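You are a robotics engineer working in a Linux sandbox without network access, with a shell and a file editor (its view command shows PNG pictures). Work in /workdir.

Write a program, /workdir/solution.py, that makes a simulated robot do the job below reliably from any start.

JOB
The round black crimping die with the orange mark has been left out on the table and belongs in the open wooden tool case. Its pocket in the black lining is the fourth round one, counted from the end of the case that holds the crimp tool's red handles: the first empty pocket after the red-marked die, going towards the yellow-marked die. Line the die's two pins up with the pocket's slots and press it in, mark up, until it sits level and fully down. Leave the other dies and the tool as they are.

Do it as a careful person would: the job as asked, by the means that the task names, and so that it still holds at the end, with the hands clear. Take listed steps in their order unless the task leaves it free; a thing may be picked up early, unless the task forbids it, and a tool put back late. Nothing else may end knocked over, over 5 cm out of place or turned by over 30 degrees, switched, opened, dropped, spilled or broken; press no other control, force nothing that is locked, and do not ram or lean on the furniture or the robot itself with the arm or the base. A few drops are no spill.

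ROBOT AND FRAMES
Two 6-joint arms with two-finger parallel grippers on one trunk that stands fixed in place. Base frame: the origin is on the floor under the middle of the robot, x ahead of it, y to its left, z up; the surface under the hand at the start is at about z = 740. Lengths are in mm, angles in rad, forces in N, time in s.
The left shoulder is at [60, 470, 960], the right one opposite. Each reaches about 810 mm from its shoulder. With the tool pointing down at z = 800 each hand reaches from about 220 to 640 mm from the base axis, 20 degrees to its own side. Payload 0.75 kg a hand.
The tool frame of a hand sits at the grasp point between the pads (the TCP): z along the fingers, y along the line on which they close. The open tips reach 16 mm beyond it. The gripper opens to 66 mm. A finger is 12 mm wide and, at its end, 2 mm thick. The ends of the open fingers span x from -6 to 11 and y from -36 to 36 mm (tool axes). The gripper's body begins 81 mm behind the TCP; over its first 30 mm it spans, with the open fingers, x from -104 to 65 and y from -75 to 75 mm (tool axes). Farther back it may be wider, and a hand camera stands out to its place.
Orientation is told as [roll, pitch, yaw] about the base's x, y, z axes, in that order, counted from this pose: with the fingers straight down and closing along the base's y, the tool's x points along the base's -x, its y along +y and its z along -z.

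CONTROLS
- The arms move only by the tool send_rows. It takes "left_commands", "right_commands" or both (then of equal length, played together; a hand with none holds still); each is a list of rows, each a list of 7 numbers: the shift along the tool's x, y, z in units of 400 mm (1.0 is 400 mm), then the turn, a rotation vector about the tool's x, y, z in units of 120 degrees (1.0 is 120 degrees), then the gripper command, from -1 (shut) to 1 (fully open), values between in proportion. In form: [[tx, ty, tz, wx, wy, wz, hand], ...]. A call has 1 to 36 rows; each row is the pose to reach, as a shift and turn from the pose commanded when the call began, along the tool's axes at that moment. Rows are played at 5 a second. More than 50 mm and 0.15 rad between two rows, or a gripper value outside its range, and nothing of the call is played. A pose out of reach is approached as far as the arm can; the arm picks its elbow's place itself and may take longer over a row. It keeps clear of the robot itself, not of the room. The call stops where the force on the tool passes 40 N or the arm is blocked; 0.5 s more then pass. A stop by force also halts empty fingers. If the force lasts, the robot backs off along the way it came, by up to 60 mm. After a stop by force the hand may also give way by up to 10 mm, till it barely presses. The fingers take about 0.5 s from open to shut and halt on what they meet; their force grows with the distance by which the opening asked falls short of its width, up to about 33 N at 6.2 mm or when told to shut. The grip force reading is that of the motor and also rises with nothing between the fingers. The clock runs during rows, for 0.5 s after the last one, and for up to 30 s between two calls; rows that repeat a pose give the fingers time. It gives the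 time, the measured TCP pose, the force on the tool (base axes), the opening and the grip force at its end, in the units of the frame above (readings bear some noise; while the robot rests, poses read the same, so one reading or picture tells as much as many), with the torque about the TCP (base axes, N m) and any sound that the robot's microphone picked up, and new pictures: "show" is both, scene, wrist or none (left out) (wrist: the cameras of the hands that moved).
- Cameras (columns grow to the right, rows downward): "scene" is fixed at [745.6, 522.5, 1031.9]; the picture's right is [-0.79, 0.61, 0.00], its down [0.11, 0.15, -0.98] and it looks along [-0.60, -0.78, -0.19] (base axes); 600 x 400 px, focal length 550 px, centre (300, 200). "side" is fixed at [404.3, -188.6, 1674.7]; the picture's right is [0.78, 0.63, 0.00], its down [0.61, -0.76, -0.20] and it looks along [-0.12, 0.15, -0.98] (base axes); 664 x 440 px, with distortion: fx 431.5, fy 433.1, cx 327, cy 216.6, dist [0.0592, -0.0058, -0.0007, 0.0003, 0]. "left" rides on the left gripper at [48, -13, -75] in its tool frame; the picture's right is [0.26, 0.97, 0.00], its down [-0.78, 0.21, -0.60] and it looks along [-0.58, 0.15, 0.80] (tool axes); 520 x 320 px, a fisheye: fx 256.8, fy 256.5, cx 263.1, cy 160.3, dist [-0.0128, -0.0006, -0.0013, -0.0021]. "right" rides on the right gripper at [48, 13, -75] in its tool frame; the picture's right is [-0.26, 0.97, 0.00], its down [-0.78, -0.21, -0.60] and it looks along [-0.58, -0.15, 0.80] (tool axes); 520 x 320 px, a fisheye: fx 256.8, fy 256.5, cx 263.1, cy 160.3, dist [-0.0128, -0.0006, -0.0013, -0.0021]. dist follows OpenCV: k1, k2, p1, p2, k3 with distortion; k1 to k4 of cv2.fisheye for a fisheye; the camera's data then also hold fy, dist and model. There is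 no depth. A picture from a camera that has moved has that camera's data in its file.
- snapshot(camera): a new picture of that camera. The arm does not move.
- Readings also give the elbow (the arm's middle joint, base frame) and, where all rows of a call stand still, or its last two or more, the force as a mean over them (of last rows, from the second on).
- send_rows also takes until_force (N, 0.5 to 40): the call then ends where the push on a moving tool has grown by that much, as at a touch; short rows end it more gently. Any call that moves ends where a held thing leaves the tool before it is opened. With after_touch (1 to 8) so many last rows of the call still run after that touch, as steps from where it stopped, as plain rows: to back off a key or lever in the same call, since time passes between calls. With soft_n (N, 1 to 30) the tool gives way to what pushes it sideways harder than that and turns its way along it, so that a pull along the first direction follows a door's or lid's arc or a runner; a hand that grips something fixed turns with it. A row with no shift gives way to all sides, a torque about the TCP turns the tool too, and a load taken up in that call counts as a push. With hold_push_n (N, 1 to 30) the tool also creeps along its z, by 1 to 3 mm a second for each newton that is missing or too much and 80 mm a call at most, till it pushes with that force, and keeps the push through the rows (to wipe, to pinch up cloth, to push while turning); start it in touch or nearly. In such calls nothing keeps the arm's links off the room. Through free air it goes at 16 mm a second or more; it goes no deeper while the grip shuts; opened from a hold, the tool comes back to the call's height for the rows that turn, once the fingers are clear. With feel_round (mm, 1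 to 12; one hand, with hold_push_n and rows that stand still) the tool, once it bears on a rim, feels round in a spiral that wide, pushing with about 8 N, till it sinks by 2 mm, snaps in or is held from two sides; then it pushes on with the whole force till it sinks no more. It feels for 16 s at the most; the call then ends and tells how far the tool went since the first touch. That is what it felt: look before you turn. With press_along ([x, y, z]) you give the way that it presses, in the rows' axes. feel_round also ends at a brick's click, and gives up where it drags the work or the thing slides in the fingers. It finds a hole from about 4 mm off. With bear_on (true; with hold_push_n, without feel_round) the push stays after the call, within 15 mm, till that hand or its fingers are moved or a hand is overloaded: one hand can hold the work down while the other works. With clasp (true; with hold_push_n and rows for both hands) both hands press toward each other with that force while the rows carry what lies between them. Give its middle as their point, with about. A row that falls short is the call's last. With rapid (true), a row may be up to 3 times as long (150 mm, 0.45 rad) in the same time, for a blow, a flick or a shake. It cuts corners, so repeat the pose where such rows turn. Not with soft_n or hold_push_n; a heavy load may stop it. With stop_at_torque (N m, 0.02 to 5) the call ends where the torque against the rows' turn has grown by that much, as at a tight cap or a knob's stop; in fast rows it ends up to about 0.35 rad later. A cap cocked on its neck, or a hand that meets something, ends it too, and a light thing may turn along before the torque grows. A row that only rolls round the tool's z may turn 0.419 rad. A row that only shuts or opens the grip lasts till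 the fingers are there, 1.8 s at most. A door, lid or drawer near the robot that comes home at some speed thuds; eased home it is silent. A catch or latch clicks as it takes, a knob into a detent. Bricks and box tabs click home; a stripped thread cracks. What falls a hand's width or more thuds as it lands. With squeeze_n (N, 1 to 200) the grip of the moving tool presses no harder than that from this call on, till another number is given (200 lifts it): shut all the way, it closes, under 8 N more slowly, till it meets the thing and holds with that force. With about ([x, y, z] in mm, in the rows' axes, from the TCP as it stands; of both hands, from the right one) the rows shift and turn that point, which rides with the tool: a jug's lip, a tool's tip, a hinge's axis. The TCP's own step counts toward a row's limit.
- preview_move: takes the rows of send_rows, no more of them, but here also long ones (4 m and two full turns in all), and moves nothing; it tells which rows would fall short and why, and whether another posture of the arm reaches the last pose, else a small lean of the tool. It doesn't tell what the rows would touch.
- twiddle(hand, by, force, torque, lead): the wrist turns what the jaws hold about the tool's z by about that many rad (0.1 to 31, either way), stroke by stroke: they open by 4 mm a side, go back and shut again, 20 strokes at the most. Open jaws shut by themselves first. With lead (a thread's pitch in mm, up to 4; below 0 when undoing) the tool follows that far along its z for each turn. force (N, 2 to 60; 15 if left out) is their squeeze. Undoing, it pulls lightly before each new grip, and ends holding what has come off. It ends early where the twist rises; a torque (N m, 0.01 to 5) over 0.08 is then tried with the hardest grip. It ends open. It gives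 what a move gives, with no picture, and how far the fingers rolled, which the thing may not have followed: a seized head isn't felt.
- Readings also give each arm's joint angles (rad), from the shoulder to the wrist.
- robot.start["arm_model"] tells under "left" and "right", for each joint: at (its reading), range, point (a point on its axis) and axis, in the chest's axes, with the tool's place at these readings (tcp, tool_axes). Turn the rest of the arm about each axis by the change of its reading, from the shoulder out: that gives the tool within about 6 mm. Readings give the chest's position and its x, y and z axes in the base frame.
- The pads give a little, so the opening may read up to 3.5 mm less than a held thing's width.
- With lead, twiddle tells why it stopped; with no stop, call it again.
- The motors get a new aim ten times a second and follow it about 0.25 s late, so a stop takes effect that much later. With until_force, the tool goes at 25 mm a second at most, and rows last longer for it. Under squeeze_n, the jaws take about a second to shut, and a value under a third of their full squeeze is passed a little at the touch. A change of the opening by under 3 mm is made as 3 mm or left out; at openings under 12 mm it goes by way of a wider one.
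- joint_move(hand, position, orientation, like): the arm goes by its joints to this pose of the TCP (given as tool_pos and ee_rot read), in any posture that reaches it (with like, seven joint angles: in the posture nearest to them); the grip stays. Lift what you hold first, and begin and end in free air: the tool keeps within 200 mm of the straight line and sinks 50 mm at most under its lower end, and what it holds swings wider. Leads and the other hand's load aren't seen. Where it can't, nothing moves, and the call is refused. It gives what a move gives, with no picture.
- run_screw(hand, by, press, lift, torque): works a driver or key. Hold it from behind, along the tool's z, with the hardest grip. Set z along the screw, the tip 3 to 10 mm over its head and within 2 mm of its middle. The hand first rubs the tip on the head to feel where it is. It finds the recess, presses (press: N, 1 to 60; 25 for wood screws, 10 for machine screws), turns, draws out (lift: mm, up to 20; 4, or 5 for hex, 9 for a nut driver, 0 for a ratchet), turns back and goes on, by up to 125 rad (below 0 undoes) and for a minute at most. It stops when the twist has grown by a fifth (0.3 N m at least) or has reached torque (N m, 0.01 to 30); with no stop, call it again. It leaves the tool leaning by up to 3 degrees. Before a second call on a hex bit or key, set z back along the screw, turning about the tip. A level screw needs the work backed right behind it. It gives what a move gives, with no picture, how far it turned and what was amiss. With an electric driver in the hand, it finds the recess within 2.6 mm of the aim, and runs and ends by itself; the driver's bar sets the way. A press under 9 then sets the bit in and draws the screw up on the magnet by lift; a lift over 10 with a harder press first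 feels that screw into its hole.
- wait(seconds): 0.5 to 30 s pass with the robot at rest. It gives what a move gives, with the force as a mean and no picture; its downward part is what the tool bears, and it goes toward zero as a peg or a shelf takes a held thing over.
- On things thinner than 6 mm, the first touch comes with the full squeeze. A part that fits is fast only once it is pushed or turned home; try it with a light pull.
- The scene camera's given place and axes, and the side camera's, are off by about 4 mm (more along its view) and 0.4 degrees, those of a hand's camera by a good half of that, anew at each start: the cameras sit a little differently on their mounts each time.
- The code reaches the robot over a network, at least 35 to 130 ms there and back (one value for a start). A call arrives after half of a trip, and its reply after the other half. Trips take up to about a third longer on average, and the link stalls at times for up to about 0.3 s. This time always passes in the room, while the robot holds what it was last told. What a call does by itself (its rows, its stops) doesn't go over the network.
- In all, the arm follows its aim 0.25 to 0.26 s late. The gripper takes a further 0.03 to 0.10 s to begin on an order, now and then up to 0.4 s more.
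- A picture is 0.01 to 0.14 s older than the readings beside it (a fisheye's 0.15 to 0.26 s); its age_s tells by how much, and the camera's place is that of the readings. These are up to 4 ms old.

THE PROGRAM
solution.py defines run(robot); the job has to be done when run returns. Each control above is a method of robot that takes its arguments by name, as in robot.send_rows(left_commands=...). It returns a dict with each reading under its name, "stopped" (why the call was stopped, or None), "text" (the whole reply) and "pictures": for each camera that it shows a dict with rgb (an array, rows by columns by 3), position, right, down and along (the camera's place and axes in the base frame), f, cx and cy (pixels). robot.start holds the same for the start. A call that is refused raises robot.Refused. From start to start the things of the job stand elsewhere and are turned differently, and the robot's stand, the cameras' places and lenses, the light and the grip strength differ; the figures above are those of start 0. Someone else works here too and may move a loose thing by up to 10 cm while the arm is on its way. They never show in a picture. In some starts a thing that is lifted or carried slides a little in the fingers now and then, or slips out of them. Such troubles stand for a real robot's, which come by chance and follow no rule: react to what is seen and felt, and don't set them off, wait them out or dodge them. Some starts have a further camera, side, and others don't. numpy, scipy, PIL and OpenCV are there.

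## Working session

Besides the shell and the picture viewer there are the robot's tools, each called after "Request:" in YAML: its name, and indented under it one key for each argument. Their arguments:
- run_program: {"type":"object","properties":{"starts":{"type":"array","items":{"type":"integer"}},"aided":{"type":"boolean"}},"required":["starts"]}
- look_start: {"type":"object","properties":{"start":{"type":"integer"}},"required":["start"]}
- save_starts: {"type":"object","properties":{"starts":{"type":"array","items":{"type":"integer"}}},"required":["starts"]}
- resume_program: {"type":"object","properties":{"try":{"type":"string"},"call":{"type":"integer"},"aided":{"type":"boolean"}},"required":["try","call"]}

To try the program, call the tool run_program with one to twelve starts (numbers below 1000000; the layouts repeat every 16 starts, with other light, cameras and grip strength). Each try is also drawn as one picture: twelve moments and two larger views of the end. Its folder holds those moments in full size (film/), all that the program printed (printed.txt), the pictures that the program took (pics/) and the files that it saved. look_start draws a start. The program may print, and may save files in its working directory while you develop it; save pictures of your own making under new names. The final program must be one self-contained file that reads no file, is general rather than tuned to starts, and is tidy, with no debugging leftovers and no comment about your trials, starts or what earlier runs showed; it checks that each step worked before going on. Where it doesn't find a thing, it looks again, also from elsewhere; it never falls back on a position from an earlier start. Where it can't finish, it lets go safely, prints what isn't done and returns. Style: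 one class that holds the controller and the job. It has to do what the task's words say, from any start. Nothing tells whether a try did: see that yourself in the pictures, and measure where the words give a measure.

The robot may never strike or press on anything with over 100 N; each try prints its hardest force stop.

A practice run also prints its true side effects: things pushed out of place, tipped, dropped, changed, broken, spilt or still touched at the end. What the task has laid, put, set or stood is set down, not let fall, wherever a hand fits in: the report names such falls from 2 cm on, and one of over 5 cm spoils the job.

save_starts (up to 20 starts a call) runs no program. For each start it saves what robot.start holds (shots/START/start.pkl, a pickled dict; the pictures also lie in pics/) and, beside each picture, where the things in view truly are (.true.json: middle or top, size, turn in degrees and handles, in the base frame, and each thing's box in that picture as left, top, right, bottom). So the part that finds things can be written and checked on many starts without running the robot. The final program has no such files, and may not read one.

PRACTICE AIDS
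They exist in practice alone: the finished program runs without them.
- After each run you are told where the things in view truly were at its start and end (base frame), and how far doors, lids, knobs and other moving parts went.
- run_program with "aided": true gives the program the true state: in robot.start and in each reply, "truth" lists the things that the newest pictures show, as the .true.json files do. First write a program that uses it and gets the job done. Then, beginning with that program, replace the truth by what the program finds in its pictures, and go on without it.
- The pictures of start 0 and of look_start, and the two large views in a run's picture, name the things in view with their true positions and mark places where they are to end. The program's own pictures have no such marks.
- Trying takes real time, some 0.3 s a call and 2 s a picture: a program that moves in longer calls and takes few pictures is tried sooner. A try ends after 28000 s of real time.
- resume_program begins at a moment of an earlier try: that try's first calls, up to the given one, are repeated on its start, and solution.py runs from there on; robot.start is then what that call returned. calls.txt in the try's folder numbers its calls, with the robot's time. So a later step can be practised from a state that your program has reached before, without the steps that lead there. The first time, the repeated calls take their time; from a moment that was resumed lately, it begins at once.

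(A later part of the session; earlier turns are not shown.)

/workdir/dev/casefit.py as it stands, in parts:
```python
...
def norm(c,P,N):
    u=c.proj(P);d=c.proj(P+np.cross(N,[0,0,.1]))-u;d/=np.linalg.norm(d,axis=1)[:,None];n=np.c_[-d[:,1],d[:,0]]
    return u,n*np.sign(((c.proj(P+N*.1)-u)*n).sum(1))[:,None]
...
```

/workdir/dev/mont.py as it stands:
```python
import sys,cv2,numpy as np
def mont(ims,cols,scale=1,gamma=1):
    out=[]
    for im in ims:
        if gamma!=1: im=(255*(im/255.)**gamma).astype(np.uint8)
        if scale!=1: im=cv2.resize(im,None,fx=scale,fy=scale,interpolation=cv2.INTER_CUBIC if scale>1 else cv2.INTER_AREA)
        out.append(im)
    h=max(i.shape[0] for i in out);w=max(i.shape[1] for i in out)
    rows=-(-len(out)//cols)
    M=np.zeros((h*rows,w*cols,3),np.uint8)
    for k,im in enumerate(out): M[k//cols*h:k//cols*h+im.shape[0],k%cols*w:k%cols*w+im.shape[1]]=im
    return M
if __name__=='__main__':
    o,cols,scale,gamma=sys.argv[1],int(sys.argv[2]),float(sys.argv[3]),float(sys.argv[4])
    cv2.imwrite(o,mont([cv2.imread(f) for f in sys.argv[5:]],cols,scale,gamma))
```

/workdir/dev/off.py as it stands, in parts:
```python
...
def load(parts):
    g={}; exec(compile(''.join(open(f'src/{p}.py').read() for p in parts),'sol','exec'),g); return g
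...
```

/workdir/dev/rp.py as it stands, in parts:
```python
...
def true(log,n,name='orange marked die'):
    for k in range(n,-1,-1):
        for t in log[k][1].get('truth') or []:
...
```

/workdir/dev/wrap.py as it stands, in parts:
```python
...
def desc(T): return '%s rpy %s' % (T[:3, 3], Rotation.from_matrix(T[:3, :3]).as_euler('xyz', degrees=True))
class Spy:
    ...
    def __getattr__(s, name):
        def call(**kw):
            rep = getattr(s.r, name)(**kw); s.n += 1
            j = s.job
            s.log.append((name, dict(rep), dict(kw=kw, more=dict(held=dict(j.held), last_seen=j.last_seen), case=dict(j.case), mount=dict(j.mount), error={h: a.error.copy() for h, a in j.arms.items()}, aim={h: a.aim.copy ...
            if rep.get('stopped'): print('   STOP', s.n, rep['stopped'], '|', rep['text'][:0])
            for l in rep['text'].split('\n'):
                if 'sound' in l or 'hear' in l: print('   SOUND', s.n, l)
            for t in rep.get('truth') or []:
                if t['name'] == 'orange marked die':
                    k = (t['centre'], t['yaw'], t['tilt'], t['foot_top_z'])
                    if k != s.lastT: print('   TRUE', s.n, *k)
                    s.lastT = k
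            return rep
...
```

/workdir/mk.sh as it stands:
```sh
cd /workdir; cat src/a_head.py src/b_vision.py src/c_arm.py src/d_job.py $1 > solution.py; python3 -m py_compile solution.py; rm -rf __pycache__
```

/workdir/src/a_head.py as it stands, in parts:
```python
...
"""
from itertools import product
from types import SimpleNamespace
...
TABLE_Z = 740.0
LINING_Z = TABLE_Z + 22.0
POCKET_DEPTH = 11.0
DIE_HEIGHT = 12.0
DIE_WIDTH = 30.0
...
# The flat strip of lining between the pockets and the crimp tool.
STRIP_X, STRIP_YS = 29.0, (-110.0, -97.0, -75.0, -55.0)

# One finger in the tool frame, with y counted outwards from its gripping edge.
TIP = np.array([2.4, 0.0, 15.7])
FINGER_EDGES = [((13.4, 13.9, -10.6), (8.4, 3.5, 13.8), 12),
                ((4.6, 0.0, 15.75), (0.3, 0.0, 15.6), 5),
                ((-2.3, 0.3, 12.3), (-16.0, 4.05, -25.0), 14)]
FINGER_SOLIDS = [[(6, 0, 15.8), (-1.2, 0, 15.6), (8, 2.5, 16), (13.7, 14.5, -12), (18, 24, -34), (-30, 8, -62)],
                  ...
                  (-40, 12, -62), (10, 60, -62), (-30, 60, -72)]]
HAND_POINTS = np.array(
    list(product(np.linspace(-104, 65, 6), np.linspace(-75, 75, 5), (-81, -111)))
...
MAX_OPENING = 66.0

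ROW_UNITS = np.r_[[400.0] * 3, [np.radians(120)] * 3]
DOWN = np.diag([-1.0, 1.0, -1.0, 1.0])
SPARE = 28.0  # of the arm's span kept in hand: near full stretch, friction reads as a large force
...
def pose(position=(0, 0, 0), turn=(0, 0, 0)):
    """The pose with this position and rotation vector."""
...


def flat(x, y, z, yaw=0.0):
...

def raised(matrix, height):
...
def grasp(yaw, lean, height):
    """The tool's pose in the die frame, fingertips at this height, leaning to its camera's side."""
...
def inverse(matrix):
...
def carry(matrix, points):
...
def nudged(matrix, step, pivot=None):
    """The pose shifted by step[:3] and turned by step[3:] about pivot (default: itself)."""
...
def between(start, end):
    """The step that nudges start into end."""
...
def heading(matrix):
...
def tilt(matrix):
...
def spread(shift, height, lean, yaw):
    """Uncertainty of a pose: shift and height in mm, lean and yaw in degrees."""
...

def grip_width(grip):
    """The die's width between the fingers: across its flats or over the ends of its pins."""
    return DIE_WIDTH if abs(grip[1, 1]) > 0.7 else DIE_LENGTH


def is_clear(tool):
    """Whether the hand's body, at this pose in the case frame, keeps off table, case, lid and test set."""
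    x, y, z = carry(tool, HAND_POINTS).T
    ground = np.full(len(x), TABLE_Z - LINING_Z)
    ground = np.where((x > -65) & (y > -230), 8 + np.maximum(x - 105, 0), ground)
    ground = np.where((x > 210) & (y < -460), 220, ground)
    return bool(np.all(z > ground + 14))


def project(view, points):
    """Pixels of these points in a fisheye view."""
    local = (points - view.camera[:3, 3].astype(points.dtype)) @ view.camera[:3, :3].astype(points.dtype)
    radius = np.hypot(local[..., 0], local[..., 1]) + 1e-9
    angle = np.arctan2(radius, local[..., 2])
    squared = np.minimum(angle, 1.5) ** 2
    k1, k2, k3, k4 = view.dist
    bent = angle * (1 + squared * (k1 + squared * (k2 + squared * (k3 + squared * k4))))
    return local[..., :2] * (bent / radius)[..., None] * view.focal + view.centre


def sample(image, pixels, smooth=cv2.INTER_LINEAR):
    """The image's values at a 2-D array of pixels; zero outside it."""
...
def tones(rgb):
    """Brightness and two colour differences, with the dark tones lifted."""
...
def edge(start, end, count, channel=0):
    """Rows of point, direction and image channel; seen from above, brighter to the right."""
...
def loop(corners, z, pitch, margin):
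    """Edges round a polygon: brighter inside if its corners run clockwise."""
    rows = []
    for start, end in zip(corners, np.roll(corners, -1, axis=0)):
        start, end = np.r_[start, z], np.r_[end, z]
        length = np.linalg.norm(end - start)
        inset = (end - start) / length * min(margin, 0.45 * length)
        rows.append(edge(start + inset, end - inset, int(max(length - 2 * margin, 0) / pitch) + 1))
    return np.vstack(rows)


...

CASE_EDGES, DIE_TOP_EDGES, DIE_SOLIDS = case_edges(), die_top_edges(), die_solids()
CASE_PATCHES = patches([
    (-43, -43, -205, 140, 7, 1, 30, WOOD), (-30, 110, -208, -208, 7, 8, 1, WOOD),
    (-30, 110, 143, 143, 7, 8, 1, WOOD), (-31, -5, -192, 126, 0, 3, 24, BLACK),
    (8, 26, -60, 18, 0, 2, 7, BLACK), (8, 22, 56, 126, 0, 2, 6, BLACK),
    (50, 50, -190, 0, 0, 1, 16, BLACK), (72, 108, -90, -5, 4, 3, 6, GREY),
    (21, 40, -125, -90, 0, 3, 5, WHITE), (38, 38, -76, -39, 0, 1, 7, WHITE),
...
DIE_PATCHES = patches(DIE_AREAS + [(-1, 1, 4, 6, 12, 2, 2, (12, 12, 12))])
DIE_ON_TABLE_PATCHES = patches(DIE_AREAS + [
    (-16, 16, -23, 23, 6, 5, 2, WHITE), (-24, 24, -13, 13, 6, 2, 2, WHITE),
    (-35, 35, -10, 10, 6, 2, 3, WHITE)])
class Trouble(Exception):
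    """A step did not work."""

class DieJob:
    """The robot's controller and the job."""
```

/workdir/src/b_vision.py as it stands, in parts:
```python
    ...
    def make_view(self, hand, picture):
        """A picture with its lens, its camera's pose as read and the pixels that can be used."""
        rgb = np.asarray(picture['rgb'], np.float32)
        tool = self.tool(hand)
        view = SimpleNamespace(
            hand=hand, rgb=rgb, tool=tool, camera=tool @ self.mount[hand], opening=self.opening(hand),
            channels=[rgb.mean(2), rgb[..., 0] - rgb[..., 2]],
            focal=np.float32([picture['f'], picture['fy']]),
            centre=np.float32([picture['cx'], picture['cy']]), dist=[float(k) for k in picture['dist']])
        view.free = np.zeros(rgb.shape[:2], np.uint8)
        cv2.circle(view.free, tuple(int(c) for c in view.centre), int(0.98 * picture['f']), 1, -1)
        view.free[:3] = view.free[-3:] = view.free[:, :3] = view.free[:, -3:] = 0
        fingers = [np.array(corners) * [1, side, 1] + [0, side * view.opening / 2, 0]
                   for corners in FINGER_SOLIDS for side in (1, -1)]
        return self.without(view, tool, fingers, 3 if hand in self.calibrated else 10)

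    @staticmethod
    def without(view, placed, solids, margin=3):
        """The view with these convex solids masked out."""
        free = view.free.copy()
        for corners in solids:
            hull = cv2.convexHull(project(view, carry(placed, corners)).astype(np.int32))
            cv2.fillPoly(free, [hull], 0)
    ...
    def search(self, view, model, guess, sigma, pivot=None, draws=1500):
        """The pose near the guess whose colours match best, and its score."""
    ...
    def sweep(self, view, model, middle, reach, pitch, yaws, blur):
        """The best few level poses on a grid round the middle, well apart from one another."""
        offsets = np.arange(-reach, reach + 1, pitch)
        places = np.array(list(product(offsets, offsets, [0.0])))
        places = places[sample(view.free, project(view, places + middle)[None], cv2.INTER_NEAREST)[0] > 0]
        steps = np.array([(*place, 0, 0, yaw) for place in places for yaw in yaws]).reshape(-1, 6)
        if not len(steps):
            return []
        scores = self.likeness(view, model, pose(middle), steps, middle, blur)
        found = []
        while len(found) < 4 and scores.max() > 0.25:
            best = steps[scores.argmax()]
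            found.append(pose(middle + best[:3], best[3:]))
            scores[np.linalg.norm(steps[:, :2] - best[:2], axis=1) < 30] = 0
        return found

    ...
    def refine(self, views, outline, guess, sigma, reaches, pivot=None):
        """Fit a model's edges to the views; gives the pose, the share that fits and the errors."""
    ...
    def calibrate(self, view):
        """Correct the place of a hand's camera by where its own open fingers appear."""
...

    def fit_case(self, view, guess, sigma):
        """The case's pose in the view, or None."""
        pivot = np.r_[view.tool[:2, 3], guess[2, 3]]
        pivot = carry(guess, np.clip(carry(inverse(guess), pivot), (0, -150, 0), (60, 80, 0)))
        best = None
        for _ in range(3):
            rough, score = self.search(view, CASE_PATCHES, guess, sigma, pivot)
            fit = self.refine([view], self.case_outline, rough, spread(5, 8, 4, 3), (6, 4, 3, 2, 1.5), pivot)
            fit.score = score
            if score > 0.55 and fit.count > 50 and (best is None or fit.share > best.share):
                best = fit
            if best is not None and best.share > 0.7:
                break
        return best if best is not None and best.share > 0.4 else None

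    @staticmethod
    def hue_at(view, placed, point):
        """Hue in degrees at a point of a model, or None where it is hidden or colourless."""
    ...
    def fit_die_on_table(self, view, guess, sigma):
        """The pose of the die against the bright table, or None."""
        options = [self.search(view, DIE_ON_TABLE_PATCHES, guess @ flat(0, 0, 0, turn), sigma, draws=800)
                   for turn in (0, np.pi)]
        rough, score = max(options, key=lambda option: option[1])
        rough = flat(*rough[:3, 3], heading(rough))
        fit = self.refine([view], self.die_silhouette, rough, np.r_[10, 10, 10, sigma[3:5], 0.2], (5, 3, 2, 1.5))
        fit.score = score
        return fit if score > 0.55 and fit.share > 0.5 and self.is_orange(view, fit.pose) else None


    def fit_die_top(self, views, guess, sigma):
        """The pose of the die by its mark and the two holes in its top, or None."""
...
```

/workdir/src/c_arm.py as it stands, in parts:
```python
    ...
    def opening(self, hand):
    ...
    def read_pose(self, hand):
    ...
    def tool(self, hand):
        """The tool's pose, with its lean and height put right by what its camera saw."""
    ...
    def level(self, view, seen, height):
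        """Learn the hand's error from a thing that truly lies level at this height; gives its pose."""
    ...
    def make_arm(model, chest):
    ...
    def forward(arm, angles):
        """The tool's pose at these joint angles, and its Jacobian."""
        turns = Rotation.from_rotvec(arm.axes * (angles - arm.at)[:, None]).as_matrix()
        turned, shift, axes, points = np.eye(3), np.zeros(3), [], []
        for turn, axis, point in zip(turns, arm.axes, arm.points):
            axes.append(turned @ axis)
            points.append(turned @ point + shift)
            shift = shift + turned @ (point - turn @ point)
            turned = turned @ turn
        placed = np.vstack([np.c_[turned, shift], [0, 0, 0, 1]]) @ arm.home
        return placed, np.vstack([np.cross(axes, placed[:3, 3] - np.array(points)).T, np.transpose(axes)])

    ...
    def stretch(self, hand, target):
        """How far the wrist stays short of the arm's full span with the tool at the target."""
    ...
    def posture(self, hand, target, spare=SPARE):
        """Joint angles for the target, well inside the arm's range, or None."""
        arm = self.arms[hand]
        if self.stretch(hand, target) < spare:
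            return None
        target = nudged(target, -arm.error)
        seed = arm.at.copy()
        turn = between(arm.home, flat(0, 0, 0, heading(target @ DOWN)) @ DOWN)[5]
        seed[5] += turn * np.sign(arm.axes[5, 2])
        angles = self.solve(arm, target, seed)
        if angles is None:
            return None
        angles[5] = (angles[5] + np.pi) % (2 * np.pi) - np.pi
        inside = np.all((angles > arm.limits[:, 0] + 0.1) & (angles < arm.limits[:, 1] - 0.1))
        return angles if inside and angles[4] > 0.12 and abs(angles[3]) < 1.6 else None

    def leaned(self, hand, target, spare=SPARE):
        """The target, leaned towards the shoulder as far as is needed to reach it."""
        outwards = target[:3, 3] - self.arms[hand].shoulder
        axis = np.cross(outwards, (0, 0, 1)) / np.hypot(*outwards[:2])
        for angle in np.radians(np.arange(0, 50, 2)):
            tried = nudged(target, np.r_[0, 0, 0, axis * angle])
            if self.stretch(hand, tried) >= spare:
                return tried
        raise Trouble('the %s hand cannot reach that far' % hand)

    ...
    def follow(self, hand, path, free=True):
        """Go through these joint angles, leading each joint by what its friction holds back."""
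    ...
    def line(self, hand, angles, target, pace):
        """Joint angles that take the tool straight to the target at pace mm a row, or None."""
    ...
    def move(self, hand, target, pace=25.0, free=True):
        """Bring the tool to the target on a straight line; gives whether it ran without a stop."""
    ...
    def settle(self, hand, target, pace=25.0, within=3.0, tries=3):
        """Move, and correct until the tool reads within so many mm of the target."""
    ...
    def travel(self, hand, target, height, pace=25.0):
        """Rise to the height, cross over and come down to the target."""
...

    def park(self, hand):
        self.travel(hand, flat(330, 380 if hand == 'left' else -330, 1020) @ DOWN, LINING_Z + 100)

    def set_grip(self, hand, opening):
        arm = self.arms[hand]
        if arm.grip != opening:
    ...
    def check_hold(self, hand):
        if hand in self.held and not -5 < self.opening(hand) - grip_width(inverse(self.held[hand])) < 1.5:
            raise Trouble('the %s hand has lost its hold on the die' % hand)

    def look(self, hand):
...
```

View /workdir/ov.png

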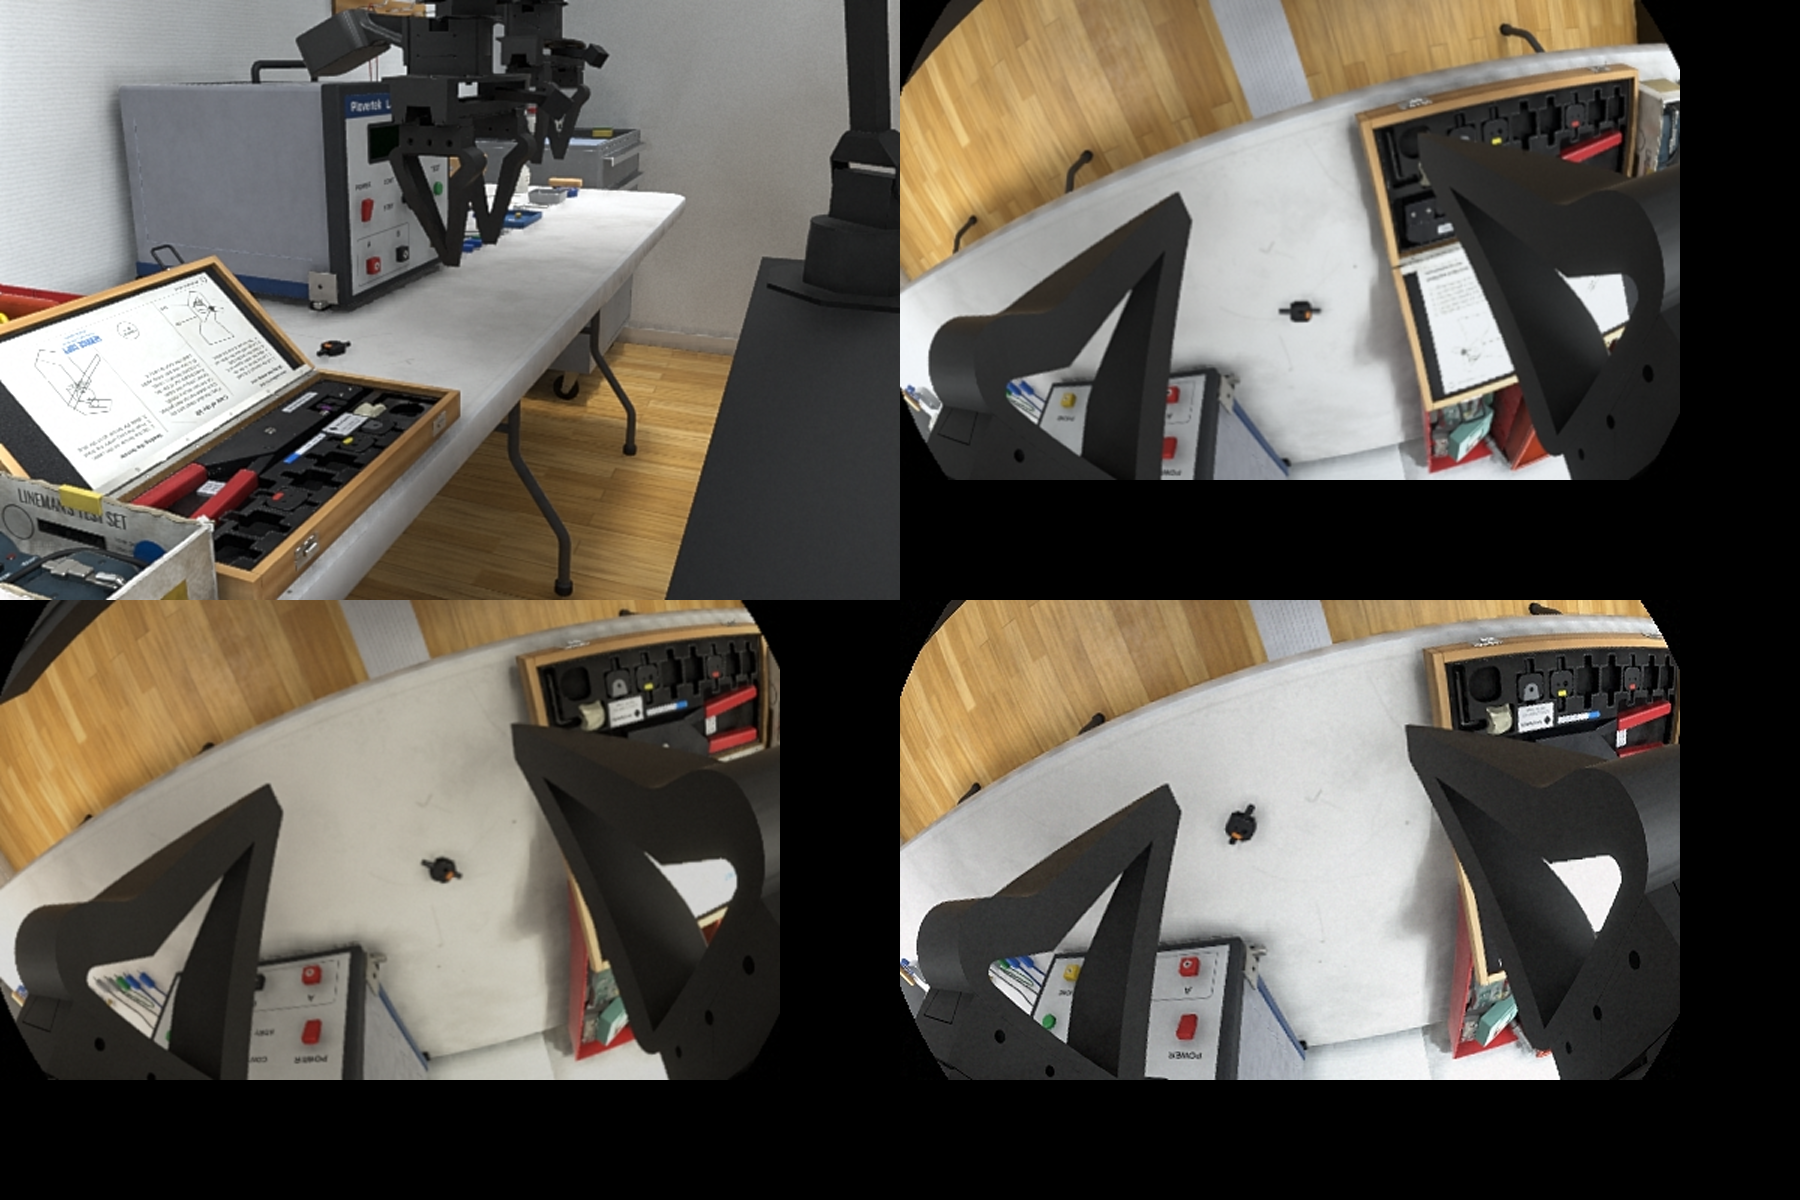

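```bash
cd /workdir && cp -r src dev/src_008 && python3 - <<'E'
s=open('src/a_head.py').read()
s=s.replace('''def is_clear(tool):
    """Whether the hand's body, at this pose in the case frame, keeps off table, case, lid and test set."""
    x, y, z = carry(tool, HAND_POINTS).T
    ground = np.full(len(x), TABLE_Z - LINING_Z)
    ground = np.where((x > -65) & (y > -230), 8 + np.maximum(x - 105, 0), ground)
    ground = np.where((x > 210) & (y < -460), 220, ground)
    return bool(np.all(z > ground + 14))
''','''def is_clear(tool):
    """Whether the hand's body, at this pose in the case frame, keeps off table, case, lid and test set."""
    x, y, z = carry(tool, HAND_POINTS).T
    ground = np.where((x > -65) & (y > -230), 8 + np.maximum(x - 105, 0), TABLE)
    ground = np.where((x > 215) & (y < -468), 220, ground)
    return bool(np.all(z > ground + 14))


def clears_wall(tool, opening):
    """Whether the fingers, at this pose in the case frame, keep off the case's wooden walls."""
    x, y, z = carry(tool, finger(FINGER_POINTS, 1, opening) + finger(FINGER_POINTS, -1, opening)).T
    within = np.minimum.reduce([x + 48, 127 - x, y + 213, 147 - y])
    return not np.any((-4 < within) & (within < 10) & (z < 9))


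def finger(points, side, opening):
    """Points of a finger in the tool frame."""
    return [(x, side * (y + opening / 2), z) for x, y, z in points]
''')
s=s.replace('''POCKET_DEPTH = 11.0''','''TABLE = TABLE_Z - LINING_Z  # in the case frame
POCKET_DEPTH = 11.0''')
s=s.replace('''HAND_POINTS =''','''FINGER_POINTS = [(x, y, z) for y, z in ((0, 16), (3, 14), (9, 2), (15, -12)) for x in (z / 2.5 - 8, 12 - z / 4)]
HAND_POINTS =''')
s=s.replace('''CASE_EDGES, DIE_TOP_EDGES''','''# The long pin goes into the long slot, so the mark ends up on the side away from the hinge.
GOAL = flat(0, 0, 0, np.pi)
CASE_GRID = np.array([(x, y, 7 if not (-38 < x < 112 and -203 < y < 138) else 3 if x > 50 else 0)
                      for x, y in product(range(-44, 126, 5), range(-210, 146, 5))], np.float32)
CASE_EDGES, DIE_TOP_EDGES''')
s=s.replace('''def grip_width(grip):''','''def turned(matrix, yaw):
    return matrix @ flat(0, 0, 0, yaw)


def grip_width(grip):''')
open('src/a_head.py','w').write(s)

s=open('src/b_vision.py').read()
s=s.replace('''        fingers = [np.array(corners) * [1, side, 1] + [0, side * view.opening / 2, 0]
                   for corners in FINGER_SOLIDS for side in (1, -1)]
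''','''        fingers = [finger(corners, side, view.opening) for corners in FINGER_SOLIDS for side in (1, -1)]
''')
s=s.replace('''        rows = []
        for side in (1, -1):
            for start, end, count in FINGER_EDGES:
                ends = np.array([start, end]) * [1, side, 1] + [0, side * view.opening / 2, 0]
                rows.append(edge(*ends[::side], count))
        edges = np.vstack(rows)
''','''        edges = np.vstack([edge(*finger(ends, side, view.opening)[::side], count)
                           for side in (1, -1) for *ends, count in FINGER_EDGES])
''')
s=s.replace('''    @staticmethod
    def likeness(''','''    @staticmethod
    def in_sight(view, points):
        return sample(view.free, project(view, points)[None], cv2.INTER_NEAREST)[0] > 0

    @staticmethod
    def likeness(''')
s=s.replace("places = places[sample(view.free, project(view, places + middle)[None], cv2.INTER_NEAREST)[0] > 0]","places = places[self.in_sight(view, places + middle)]")
a=s.index('    def fit_case('); b=s.index('    @staticmethod\n    def hue_at')
s=s[:a]+'''    def learn_case(self, view):
        """Keep the case's colours, from a view in the case frame, to find it again from close by."""
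        points = CASE_GRID[self.in_sight(view, CASE_GRID)]
        colours = sample(cv2.GaussianBlur(view.rgb, (0, 0), 0.8), project(view, points)[None])[0]
        self.case_colours = points, tones(colours)

    def fit_case(self, view, guess, sigma):
        """The case's pose in the view, or None."""
        pivot = np.r_[view.tool[:2, 3], guess[2, 3]]
        pivot = carry(guess, np.clip(carry(inverse(guess), pivot), (0, -150, 0), (60, 80, 0)))
        points, colours = self.case_colours
        shown = self.in_sight(view, carry(guess, points))
        if shown.sum() < 40:
            return None
        best = None
        for width in (1, 1, 2, 3):
            rough, score = self.search(view, (points[shown], colours[shown]), guess, width * sigma, pivot)
            fit = self.refine([view], self.case_outline, rough, spread(5, 8, 4, 3), (6, 4, 3, 2, 1.5), pivot)
            fit.score = score
            if score > 0.45 and fit.count > 50 and fit.share > (best.share if best else 0.62):
                best = fit
            if best and best.share > 0.72:
                break
        return best

'''+s[b:]
s=s.replace("guess @ flat(0, 0, 0, turn)","turned(guess, turn)")
s=s.replace("else None\n\n\n    def fit_die_top","else None\n\n    def fit_die_top")
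open('src/b_vision.py','w').write(s)

s=open('src/c_arm.py').read()
s=s.replace('''        angles[5] = (angles[5] + np.pi) % (2 * np.pi) - np.pi
''','')
s=s.replace('''    def park(self, hand):
        self.travel(hand, flat(330, 380 if hand == 'left' else -330, 1020) @ DOWN, LINING_Z + 100)
''','''    def park(self, hand):
        place = flat(330, 380 if hand == 'left' else -330, 1020) @ DOWN
        if np.linalg.norm(between(self.tool(hand), place)[:3]) > 40:
            self.travel(hand, place, LINING_Z + 100)
''')
s=s.replace("turned, shift, axes, points = np.eye(3), np.zeros(3), [], []","total, shift, axes, points = np.eye(3), np.zeros(3), [], []")
s=s.replace("axes.append(turned @ axis)","axes.append(total @ axis)").replace("points.append(turned @ point + shift)","points.append(total @ point + shift)").replace("shift = shift + turned @ (point - turn @ point)","shift = shift + total @ (point - turn @ point)").replace("turned = turned @ turn","total = total @ turn").replace("np.c_[turned, shift]","np.c_[total, shift]")
open('src/c_arm.py','w').write(s)
E
cat > src/d_job.py <<'E'

    # ---- finding

    def hover(self, hand, x, y, height, yaw=0.0, lean=0.0):
        """Bring the open hand over this place of the case frame, with the other hand out of the way."""
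        target = self.leaned(hand, self.case[hand] @ flat(x, y, 0) @ grasp(yaw, lean, height))
        self.park(OTHER[hand])
        self.travel(hand, target, LINING_Z + min(height + TIP[2], 80))
        self.set_grip(hand, MAX_OPENING)

    def see_case(self, hand, sigma=spread(5, 5, 2, 2)):
        """Look, fix the case's pose as this hand sees it, and give the view in the case frame."""
        view = masked = self.look(hand)
        if hand in self.held:
            masked = self.without(view, view.tool @ self.held[hand], DIE_SOLIDS)
        elif self.die is not None:
            masked = self.without(view, self.case[hand] @ self.die, DIE_SOLIDS)
        fit = self.fit_case(masked, self.case[hand], sigma)
        if fit is None:
            self.case_known = False
            raise Trouble('the case is not seen where it was')
        self.case[hand] = self.level(view, fit.pose, LINING_Z)
        view.tool = inverse(self.case[hand]) @ view.tool
        view.camera = view.tool @ self.mount[hand]
        self.say('case', hand, desc(self.case[hand]), 'share %.2f n %d score %.2f' % (fit.share, fit.count, fit.score), 'err', np.degrees(self.arms[hand].error[3:5]), self.arms[hand].error[2].round(1), 'tip', carry(view.tool, TIP))
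        return view

    def find_case(self):
        """Find the case from above with the left hand, and set both cameras right."""
        self.park('right')
        self.case_colours = CASE_PATCHES
        for place in (None, (340, 100), (380, 200), (400, 20)):
            if place:
                self.travel('left', flat(*place, TABLE_Z + 280) @ DOWN, TABLE_Z + 280)
            view = self.look('left')
            guesses = self.sweep(view, CASE_PATCHES, np.array([450, 100, LINING_Z]), 260, 13,
                                 np.radians(np.arange(-40, 41, 8)), 3)
            fit = guesses and self.fit_case(view, guesses[0], spread(10, 10, 3, 4))
            if fit:
                break
        else:
            raise Trouble('the case is not to be seen')
        self.case['left'] = self.level(view, fit.pose, LINING_Z)
        # The dark fingers stand out against the white sheet in the lid, and against the table.
        for y in (-40, -10, -70):
            if 'left' not in self.calibrated:
                self.hover('left', 0, y, 140, lean=0.5)
                self.calibrate(self.look('left'))
        self.hover('left', -15, -40, 190)
        self.learn_case(self.see_case('left', spread(8, 8, 3, 3)))
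        self.case['right'] = self.case['left']
        for y in (-330, -370, -300):
            if 'right' not in self.calibrated:
                self.hover('right', 40, y, 70)
                self.calibrate(self.look('right'))
        self.say('mount', self.mount['left'][:3, 3], self.mount['right'][:3, 3], self.calibrated)
        self.hover('right', STRIP_X - 10, STRIP_YS[0], 70, yaw=0.8)
        self.see_case('right', spread(14, 10, 3, 4))
        self.case_known = True

    def find_die_on_table(self, x, y):
        """The die's pose, if the right hand sees it on the table from over this place."""
        self.hover('right', x, y, 150)
        view = self.look('right')
        middle = np.r_[view.tool[:2, 3], TABLE_Z]
        for guess in self.sweep(view, DIE_ON_TABLE_PATCHES, middle, 210, 6, ALL_ROUND, 2):
            fit = self.fit_die_on_table(view, guess, spread(5, 8, 2, 15))
            if fit is not None:
                self.say('found', desc(fit.pose), fit.score, fit.share)
                return inverse(self.case['right']) @ flat(*fit.pose[:2, 3], TABLE_Z, heading(fit.pose))
        return None

    def find_die_in_case(self, x, y):
        """The die's pose, measured from two sides, if it is seen in the case from over this place."""
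        hand, yaw = ('left', 0.0) if y > -135 else ('right', 0.8)
        self.hover(hand, x, y, 60, yaw)
        view = self.see_case(hand, spread(8, 8, 3, 3))
        for guess in self.sweep(view, DIE_PATCHES, np.r_[view.tool[:2, 3], 0], 90, 3, ALL_ROUND, 2):
            fit = self.fit_die_top([view], guess, spread(3, 4, 5, 15))
            if fit is not None:
                break
        else:
            return None
        self.die, views = fit.pose, []
        for shift in (-22, 38):
            self.hover(hand, *carry(flat(*self.die[:3, 3], yaw), (-5, shift, 0))[:2], 40, yaw)
            views.append(self.see_case(hand))
        fit = self.fit_die_top(views, self.die, spread(3, 4, 6, 6))
        if fit is None:
            return None
        if abs(fit.pose[2, 3]) < 1.2 and tilt(fit.pose) < np.radians(4):
            return flat(*fit.pose[:2, 3], 0, heading(fit.pose))
        return fit.pose

    def find_die(self):
        """Look for the die, beginning nearest to where it should be, and note its pose in the case frame."""
        places = TABLE_LOOKOUTS + CASE_LOOKOUTS
        if self.die is not None:
            places.sort(key=lambda place: np.hypot(*(place - self.die[:2, 3])))
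            if self.die[1, 3] > CASE_END:
                places.insert(0, self.die[:2, 3])
        for x, y in places:
            try:
                die = self.find_die_in_case(x, y) if y > CASE_END else self.find_die_on_table(x, y)
            except OutOfReach:
                continue
            if die is not None:
                self.die = die
                self.say('DIE', desc(die))
                return
        raise Trouble('the die is not to be seen')

    def see_die(self, hand):
        """Look again at the die where it lies; gives its pose as this hand sees it."""
        if self.die[1, 3] > CASE_END:
            fit = self.fit_die_top([self.see_case(hand)], self.die, spread(3, 0.05, 0.05, 4))
            die = fit and self.case[hand] @ fit.pose
        else:
            view = self.look(hand)
            fit = self.fit_die_on_table(view, self.case[hand] @ self.die, spread(5, 5, 2, 4))
            die = fit and self.level(view, fit.pose, TABLE_Z)
            self.say('die', fit and (desc(die), 'share %.2f n %d score %.2f' % (fit.share, fit.count, fit.score), 'err', np.degrees(self.arms[hand].error[3:5]), float(self.arms[hand].error[2].round(1)), 'tip', carry(inverse(die) @ view.tool, TIP)))
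        if fit is None:
            raise Trouble('the die is not seen where it was')
        self.die = inverse(self.case[hand]) @ die
        return die

    def see_held(self, hand, sigma=spread(4, 4, 2, 2)):
        """The held die's pose in the case frame, allowing for its sliding in the fingers."""
        view = self.see_case(hand, sigma)
        own = SimpleNamespace(**{**vars(view), 'camera': self.mount[hand]})
        fit = self.fit_die_top([own], self.held[hand], np.r_[3, 0.5, 3, np.radians([0.7, 6, 0.7])])
        if fit is not None:
            self.held[hand] = fit.pose
        self.say('held die', desc(view.tool @ self.held[hand]), 'in hand', fit and desc(fit.pose))
        return view.tool @ self.held[hand]

    # ---- planning (in the case frame)

    def can_work(self, hand, tool, spare):
        return is_clear(tool) and self.posture(hand, self.case[hand] @ tool, spare) is not None

    def can_pass(self, hand, start, end, spare):
        """Whether the tool gets from start to end in a straight line."""
        step = between(start, end)
        return (abs(heading(start @ DOWN) - heading(end @ DOWN)) < 3
                and all(self.can_work(hand, nudged(start, share * step), spare) for share in np.linspace(0, 1, 7)))

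    def can_take(self, hand, die, grip, spare):
        return (abs(heading(die @ grip @ DOWN)) < 2.9 and clears_wall(die @ grip, approach_width(grip))
                and self.can_work(hand, die @ grip, spare))

    def final_grip(self, die, spare):
        """The left hand's least leaning grip that takes the die to the pocket, and its lean; or None."""
        for lean in np.radians(np.arange(0, 33, 2)):
            grip = grasp(np.pi, lean, max(5.5, 2 - die[2, 3]))
            if all(self.stretch('left', self.case['left'] @ place @ grip) > spare for place in (die, GOAL)):
                return (grip, lean) if self.can_take('left', die, grip, spare) else None
        return None

    def resting_places(self, spare):
        """Poses in which to set the die down on its way, each with its cost."""
        places = []
        for y, yaw in product(STRIP_YS, np.radians([*range(40, 141, 10), *range(220, 321, 20)])):
            spot = flat(STRIP_X, y, 0, yaw)
            found = self.final_grip(spot, spare)
            if found:
                places.append((2 * found[1] ** 2 + 0.0005 * y + 0.02 * np.cos(yaw) ** 2, spot))
        # Failing those, the die is first set down on the table, nearer and turned to suit.
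        return places + [(10 + abs(yaw - 1), flat(50, y, TABLE, yaw))
                         for y in (-330, -400) for yaw in np.radians(range(20, 141, 20))]

    def plan_relay(self, hand, spare):
        """A grip for this hand, and the pose in which it is to set the die down; or None."""
        options, places = [], self.resting_places(spare)
        for side, lean in product(np.radians([0, 90, 180, 270]), np.radians(np.arange(0, 43, 3))):
            grip = grasp(side, lean, max(4, 2 - self.die[2, 3]) if self.die[1, 3] > CASE_END else 4)
            if self.can_take(hand, self.die, grip, spare):
                effort = lean ** 2 + 0.3 * (grip_width(grip) > DIE_WIDTH) + self.failures[hand, side]
                options += [(effort + cost, side, grip, spot) for cost, spot in places
                            if self.stretch(hand, self.case[hand] @ spot @ grip) > spare
                            and (spot[2, 3] == 0 or hand == 'right')]
        for _, side, grip, spot in sorted(options, key=lambda option: option[0]):
            way = [self.die] + self.route(spot) + [spot]
            if all(self.can_pass(hand, start @ grip, end @ grip, spare) for start, end in zip(way, way[1:])):
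                self.say('plan', hand, spare, 'side', np.degrees(side), 'lean', np.degrees(tilt(grip @ DOWN)).round(), 'yaws', np.degrees([heading(self.die @ grip @ DOWN), heading(spot @ grip @ DOWN)]), desc(spot))
                return side, grip, spot
        return None

    def plan(self):
        """The hand, side, grip and goal of the die's next move."""
        hands = ('left', 'right') if self.die[1, 3] > CASE_END else ('right',)
        for spare in (SPARE, SPARE / 2):
            found = 'left' in hands and self.final_grip(self.die, spare)
            if found and self.failures['left', None] < 3:
                self.say('plan final', spare, np.degrees(found[1]))
                return 'left', None, found[0], GOAL
            for hand in hands:
                found = self.plan_relay(hand, spare)
                if found:
                    return (hand, *found)
        raise Trouble('neither hand finds a way to take the die')

    def route(self, spot):
        """The die's poses on its way to the spot: low, and off the other pockets."""
        def over(place, height, yaw=heading(spot)):
            return flat(place[0], place[1], height, yaw)

        start, end = self.die[:3, 3], spot[:3, 3]
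        if start[1] > CASE_END and end[1] > CASE_END:
            way = [raised(self.die, 14 - min(start[2], 0))]
            if spot is GOAL and start[1] < -20:
                way.append(over((STRIP_X, -8), 14, heading(self.die)))
            return way + [over(end, 14)]
        if start[1] > CASE_END:
            return [raised(self.die, 22 - start[2]), over((start[0], -275), 22, heading(self.die)),
                    over((start[0], -275), TABLE + 18, heading(self.die)), over(end, TABLE + 18)]
        if end[1] > CASE_END:
            gate = (end[0], -275)
            return [raised(self.die, 18), over(gate, TABLE + 18), over(gate, 22), over(end, 22)]
        return [raised(self.die, 18), over(end, TABLE + 18)]

    # ---- handling

    def take(self, hand, grip):
        """Close the fingers on the die, steering by the hand's camera."""
        above = raised(self.case[hand] @ self.die @ grip, 30) @ pose((0, 0, -30))
        above = self.leaned(hand, above, 15)
        self.park(OTHER[hand])
        if self.die[1, 3] < CASE_END < carry(inverse(self.case[hand]), self.tool(hand)[:3, 3])[1] + 400:
            pass
        self.travel(hand, above, max(above[2, 3], LINING_Z + 55))
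        self.set_grip(hand, approach_width(grip))
        die = self.see_die(hand)
        for height in (17, 0):
            for _ in range(5):
                self.settle(hand, raised(die @ grip, height), 6, 2.0, 2)
                die = self.see_die(hand)
                miss = np.abs(carry(inverse(die) @ raised(self.tool(hand), -height), TIP) - carry(grip, TIP))
                if max(miss[:2]) < 2.5 and miss[2] < (4.0 if height else 1.8):
                    break
            else:
                raise Trouble('the %s fingers do not get round the die' % hand)
        self.set_grip(hand, 0)
        self.say('opening', self.opening(hand))
        if not fits_hold(self.opening(hand), grip):
            raise Trouble('the %s fingers have not closed on the die' % hand)
        die = self.see_die(hand)
        self.held[hand], self.taken_at = inverse(self.tool(hand)) @ die, self.tool(hand)
        self.say('held', desc(self.held[hand]))

    def holding_at(self, hand, die):
        """The tool's pose that puts the held die at this pose of the case frame."""
        return self.leaned(hand, self.case[hand] @ die @ inverse(self.held[hand]), SPARE / 2)

    def bring(self, hand, die, pace, within):
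        self.settle(hand, self.holding_at(hand, die), pace, within)

    def lower(self, hand, die):
        self.move(hand, self.holding_at(hand, die), 2.5, free=False)

    def release(self, hand, gap):
        self.die = inverse(self.case[hand]) @ self.tool(hand) @ self.held[hand]
        self.set_grip(hand, min(grip_width(inverse(self.held.pop(hand))) + gap, MAX_OPENING))
        self.settle(hand, raised(self.tool(hand), 30), 6, 6.0)

    def set_down(self, hand, spot):
        """Put the held die down on the table or on the lining."""
        if spot[1, 3] < CASE_END:
            self.lower(hand, raised(spot, -3))
            return self.release(hand, 10)
        self.see_held(hand, spread(8, 6, 2, 3))
        for _ in range(4):
            self.bring(hand, raised(spot, 8), 5, 2.0)
            if np.hypot(*between(self.see_held(hand), spot)[:2]) < 3:
                break
        for depth in (1, 3, 6, 10):
            self.lower(hand, raised(spot, -depth))
            if self.see_held(hand)[2, 3] < 1.8:
                return self.release(hand, 10)
        raise Trouble('the die does not come down on the lining')

    def insert(self):
        """Line the held die up and lower it into the pocket, as far as the fingers allow."""
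        self.see_held('left')
        for _ in range(4):
            for _ in range(4):
                self.bring('left', raised(GOAL, 3), 3, 1.0)
                if np.hypot(*self.see_held('left')[:2, 3]) < 1.0:
                    break
            # Resting lightly on the rim, the die can still be slid towards the middle.
            for depth in (3, 3.5, 4, 5):
                self.lower('left', raised(GOAL, -depth))
                if self.see_held('left')[2, 3] < -2.2:
                    self.lower('left', raised(GOAL, -6))
                    self.presses = 0
                    return self.release('left', 6)
        raise Trouble('the die does not enter the pocket')

    def press(self):
        """Press on the middle of the die with the shut fingertips, harder each time."""
        top = flat(*self.die[:2, 3], self.die[2, 3] + DIE_HEIGHT)
        self.hover('left', *top[:2, 3], 30)
        self.set_grip('left', 0)
        for height in (12, 4):
            self.settle('left', self.leaned('left', self.case['left'] @ top @ grasp(0, 0, height)), 4, 1.5)
            self.see_case('left')
        self.move('left', self.leaned('left', self.case['left'] @ top @ grasp(0, 0, -1)), 2.5, free=False)
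        # The push comes from the shoulder alone, so that the wrist does not make the tips skid.
        self.presses += 1
        angles = self.angles('left')
        down = -np.sign(self.forward(self.arms['left'], angles)[1][2, 1]) * np.eye(6)[1]
        self.follow('left', [angles + down * 0.035 * self.presses * k for k in (0.25, 0.5, 0.75, 1, 1, 1)], False)
        self.say('pressed', self.reading['left_ft_force'], self.reading.get('left_mean force'))
        self.see_case('left')
        self.settle('left', raised(self.tool('left'), 30), 5, 6.0)

    def let_go(self, hand):
        """Put a held die back where it was taken, and lift the open hand clear."""
        held = self.held.pop(hand, None)
        try:
            if held is not None and self.opening(hand) > DIE_WIDTH - 8:
                die = self.tool(hand) @ held
                self.travel(hand, self.taken_at, self.tool(hand)[2, 3] + LINING_Z + 22 - die[2, 3], 12)
            elif held is not None:
                self.die = inverse(self.case[hand]) @ self.tool(hand) @ held
        except (Trouble, self.robot.Refused) as trouble:
            print('While putting the die back, %s.' % trouble)
        try:
            if self.opening(hand) > DIE_WIDTH - 8:
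                self.set_grip(hand, min(max(self.opening(hand) + 9, self.arms[hand].grip), MAX_OPENING))
            self.park(hand)
            self.set_grip(hand, MAX_OPENING)
        except (Trouble, self.robot.Refused) as trouble:
            print('While drawing back, %s.' % trouble)

    # ---- the job

    def advance(self):
        """Do the step that the die's place calls for; gives whether the job is done."""
        if not self.case_known:
            self.find_case()
        self.find_die()
        offset = between(GOAL, self.die)
        if np.hypot(*offset[:2]) < 3.5 and abs(offset[5]) < 0.2 and offset[2] < -2.5:
            if self.presses and offset[2] < 1 - POCKET_DEPTH and tilt(self.die) < np.radians(5):
                return True
            if self.presses < 3:
                self.press()
                return False
        hand, side, grip, spot = self.plan()
        self.failures[hand, side] += 1
        self.take(hand, grip)
        for number, place in enumerate(self.route(spot)):
            self.bring(hand, place, 12 if number else 5, 5.0)
        if spot is GOAL:
            self.insert()
        else:
            self.set_down(hand, spot)
        self.failures.clear()
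        return False

    def do(self):
        done = False
        for _ in range(14):
            try:
                done = self.advance()
            except (Trouble, self.robot.Refused) as trouble:
                print('Starting the step again: %s.' % trouble)
                self.let_go('left')
                self.let_go('right')
            if done:
                break
        self.let_go('left')
        self.let_go('right')
        print('The die sits level and fully down in its pocket.' if done
              else 'Not done: the die is not pressed home in its pocket.')


def run(robot):
    DieJob(robot).do()
E
python3 - <<'E'
s=open('/workdir/src/d_job.py').read()
s=s.replace("""        if self.die[1, 3] < CASE_END < carry(inverse(self.case[hand]), self.tool(hand)[:3, 3])[1] + 400:
            pass
""","")
open('/workdir/src/d_job.py','w').write(s)
s=open('/workdir/src/a_head.py').read()
s=s.replace('''from itertools import product''','''from collections import Counter
from itertools import product''')
s=s.replace('''STRIP_X, STRIP_YS = 29.0, (-110.0, -97.0, -75.0, -55.0)
''','''STRIP_X, STRIP_YS = 29.0, (-110.0, -97.0, -75.0, -55.0)

# The bare table begins beyond the case's end; these are the places from which the die is sought.
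CASE_END = -213.0
TABLE_LOOKOUTS = [(90, -360), (50, -290), (40, -440), (150, -320), (0, -360)]
CASE_LOOKOUTS = [(10, -40), (20, -160), (10, 70), (70, -90), (70, 20), (60, -190)]
''')
s=s.replace('''ROW_UNITS =''','''OTHER = {'left': 'right', 'right': 'left'}
ALL_ROUND = np.radians(np.arange(0, 360, 30))
ROW_UNITS =''')
s=s.replace('''def is_clear(tool):''','''def approach_width(grip):
    return min(grip_width(grip) + 16, MAX_OPENING)


def fits_hold(opening, grip):
    return -5 < opening - grip_width(grip) < 1.5


def is_clear(tool):''')
s=s.replace('''class DieJob:
    """The robot's controller and the job."""
''','''class OutOfReach(Trouble):
    """A hand cannot get to a pose."""


class DieJob:
    """The robot's controller and the job."""

    def __init__(self, robot):
        self.robot = robot
        self.reading = robot.start
        self.random = np.random.default_rng(0)
        self.arms, self.mount, self.calibrated = {}, {}, set()
        self.case = {}  # the case's pose as each hand sees it
        self.case_known = False
        self.case_colours = CASE_PATCHES
        self.die = None  # where the die was last known to lie, in the case frame
        self.held = {}  # the die's pose in the tool frame of the hand that holds it
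        self.taken_at = None
        self.failures = Counter()  # by hand and side of the grip
        self.presses = 0
        for hand in OTHER:
            self.arms[hand] = self.make_arm(robot.start['arm_model'][hand], robot.start['chest position'])
            picture = robot.start['pictures'][hand]
            camera = pose(picture['position'])
            camera[:3, :3] = Rotation.from_matrix(
                np.transpose([picture['right'], picture['down'], picture['along']])).as_matrix()
            self.mount[hand] = inverse(self.read_pose(hand)) @ camera

''')
open('/workdir/src/a_head.py','w').write(s)
s=open('/workdir/src/c_arm.py').read()
s=s.replace("raise Trouble('the %s hand cannot reach","raise OutOfReach('the %s hand cannot reach")
s=s.replace("not -5 < self.opening(hand) - grip_width(inverse(self.held[hand])) < 1.5:","not fits_hold(self.opening(hand), inverse(self.held[hand])):")
open('/workdir/src/c_arm.py','w').write(s)
s=open('/workdir/dev/wrap.py').read()
s=s.replace("last_seen=j.last_seen","die=j.die, case_colours=j.case_colours")
open('/workdir/dev/wrap.py','w').write(s)
E
cat > dev/plan.py <<'E'
exec(open('dev/rp.py').read())
np.set_printoptions(precision=0)
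def chain(j,say=True):
    out=[]
    for k in range(4):
        hand,side,grip,spot=j.plan()
        out.append('%s%s/%d'%(hand[0],'F' if side is None else round(np.degrees(side)),np.degrees(tilt(grip@DOWN)).round())+('' if side is None else '>%s%d'%('T' if spot[2,3]<0 else 'y%d h'%spot[1,3],round(np.degrees(heading(spot))))))
        if spot is GOAL: return out
        j.die=spot
    return out+['LOOP']
DieJob.say=lambda *a:None
for i in range(16):
    st=pickle.load(open(f'shots/{i}/start.pkl','rb'))
    T={}
    for f in glob.glob(f'shots/{i}/pics/*.true.json'):
        for t in json.load(open(f))['things']: T[t['name']]=t
    c=np.array(T['red marked die']['centre'])-[1,36,-5]; d=T['orange marked die']
    j=DieJob(SimpleNamespace(start=st)); j.case={h:flat(*c) for h in j.arms}
    t=time.time()
    j.die=inverse(j.case['right'])@flat(*d['centre'][:2],740,np.radians(d['yaw']-90))
    try: print(i,c,j.die[:2,3],round(np.degrees(heading(j.die))),chain(j),round(time.time()-t,1))
    except Trouble as e: print(i,e)
r=np.random.default_rng(1); res=Counter()
for k in range(int(sys.argv[1])):
    c=np.array([r.choice([390,440,490]),r.choice([77,127,177]),762.])
    j.case={'left':flat(*(c+[*r.normal(size=2)*5,0]),r.normal()*.04),'right':flat(*(c+[*r.normal(size=2)*8,0]),r.normal()*.06)}
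    p=np.array([r.uniform(30,190),r.uniform(-430,-310)])
    if k%2:
        a=r.uniform(0,7); p=p+r.uniform(30,100)*np.array([np.cos(a),np.sin(a)])
        if p[0]<-30 or p[1]>-250 or (p[0]>200 and p[1]<-450): continue
    yaw=r.uniform(-3.14,3.14); j.die=flat(*p,TABLE,yaw); t=time.time()
    try:
        ch=chain(j); res[len(ch)]+=1
        if len(ch)>3 or time.time()-t>8: print(k%2,c[:2],p,np.degrees(yaw)//1,ch,round(time.time()-t))
    except Trouble as e: print('NONE',k%2,c[:2],p,np.degrees(yaw)//1,desc(j.die),round(time.time()-t))
print(res)
E
time python3 dev/plan.py 100
```

```text
0 [390.  77. 762.] [  71. -365.] -143 ['r180/0>y-97 h100', 'lF/10'] 0.3
1 [390. 177. 762.] [ 123. -385.] -35 ['r0/21>y-110 h70', 'lF/0'] 0.2
2 [440. 127. 762.] [ 168. -351.] 45 ['r0/27>y-75 h70', 'lF/6'] 0.1
3 [440. 127. 762.] [ 124. -376.] -129 ['r180/30>y-55 h-120', 'lF/0'] 0.2
4 [390. 127. 762.] [ 160. -394.] -160 ['r180/9>y-110 h-120', 'lF/0'] 0.2
5 [440. 177. 762.] [  39. -349.] -98 ['r180/30>y-110 h-120', 'lF/0'] 0.2
6 [440.  77. 762.] [ 102. -388.] 78 ['r0/24>y-55 h90', 'lF/12'] 0.2
7 [440.  77. 762.] [ 123. -345.] 18 ['r0/21>y-55 h80', 'lF/14'] 0.2
8 [440. 127. 762.] [  85. -425.] -45 ['r0/27>y-75 h70', 'lF/6'] 0.2
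9 [440. 127. 762.] [  96. -427.] -104 ['r0/27>y-75 h60', 'lF/10'] 0.3
10 [490. 177. 762.] [  79. -319.] -84 ['r90/12>T60', 'r270/42>y-110 h120', 'lF/12'] 0.5
11 [490.  77. 762.] [ 182. -337.] 72 ['r270/27>y-55 h140', 'lF/18'] 0.1
12 [440.  77. 762.] [  44. -348.] 59 ['r0/24>y-55 h90', 'lF/12'] 0.2
13 [390. 127. 762.] [ 162. -345.] -166 ['r180/9>y-110 h-120', 'lF/0'] 0.2
14 [490.  77. 762.] [  39. -339.] -61 ['r0/0>T60', 'r270/27>y-55 h140', 'lF/18'] 0.4
15 [490. 127. 762.] [  92. -365.] 175 ['r270/27>y-110 h130', 'lF/20'] 0.2
1 [490. 177.] [  73. -326.] -80.0 ['r90/9>T60', 'r0/0>T60', 'r0/0>T60', 'r0/0>T60', 'LOOP'] 1
NONE 0 [490. 177.] [ 184. -353.] 160.0 [ 184. -353.  -22.] rpy [  0.   0. 161.] 0
0 [490. 177.] [ 182. -352.] 30.0 ['r0/39>T60', 'r0/6>T60', 'r0/6>T60', 'r0/6>T60', 'LOOP'] 1
1 [490. 177.] [  52. -441.] -68.0 ['r0/0>T60', 'r0/0>T60', 'r0/0>T60', 'r0/0>T60', 'LOOP'] 1
NONE 1 [440.  77.] [ 231. -315.] 82.0 [ 231. -315.  -22.] rpy [ 0.  0. 83.] 0
NONE 1 [390. 127.] [ 279. -402.] -172.0 [ 279. -402.  -22.] rpy [   0.    0. -171.] 0
NONE 1 [490. 177.] [ 215. -271.] 62.0 [ 215. -271.  -22.] rpy [ 0.  0. 63.] 0
NONE 1 [490. 177.] [ 241. -336.] -90.0 [ 241. -336.  -22.] rpy [  0.   0. -89.] 0
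0 [490. 177.] [ 139. -402.] 77.0 ['r270/27>T60', 'r0/9>T60', 'r0/9>T60', 'r0/9>T60', 'LOOP'] 1
Counter({2: 79, 3: 12, 5: 4})
real	0m29.962s
user	0m29.928s
sys	0m0.096s
```

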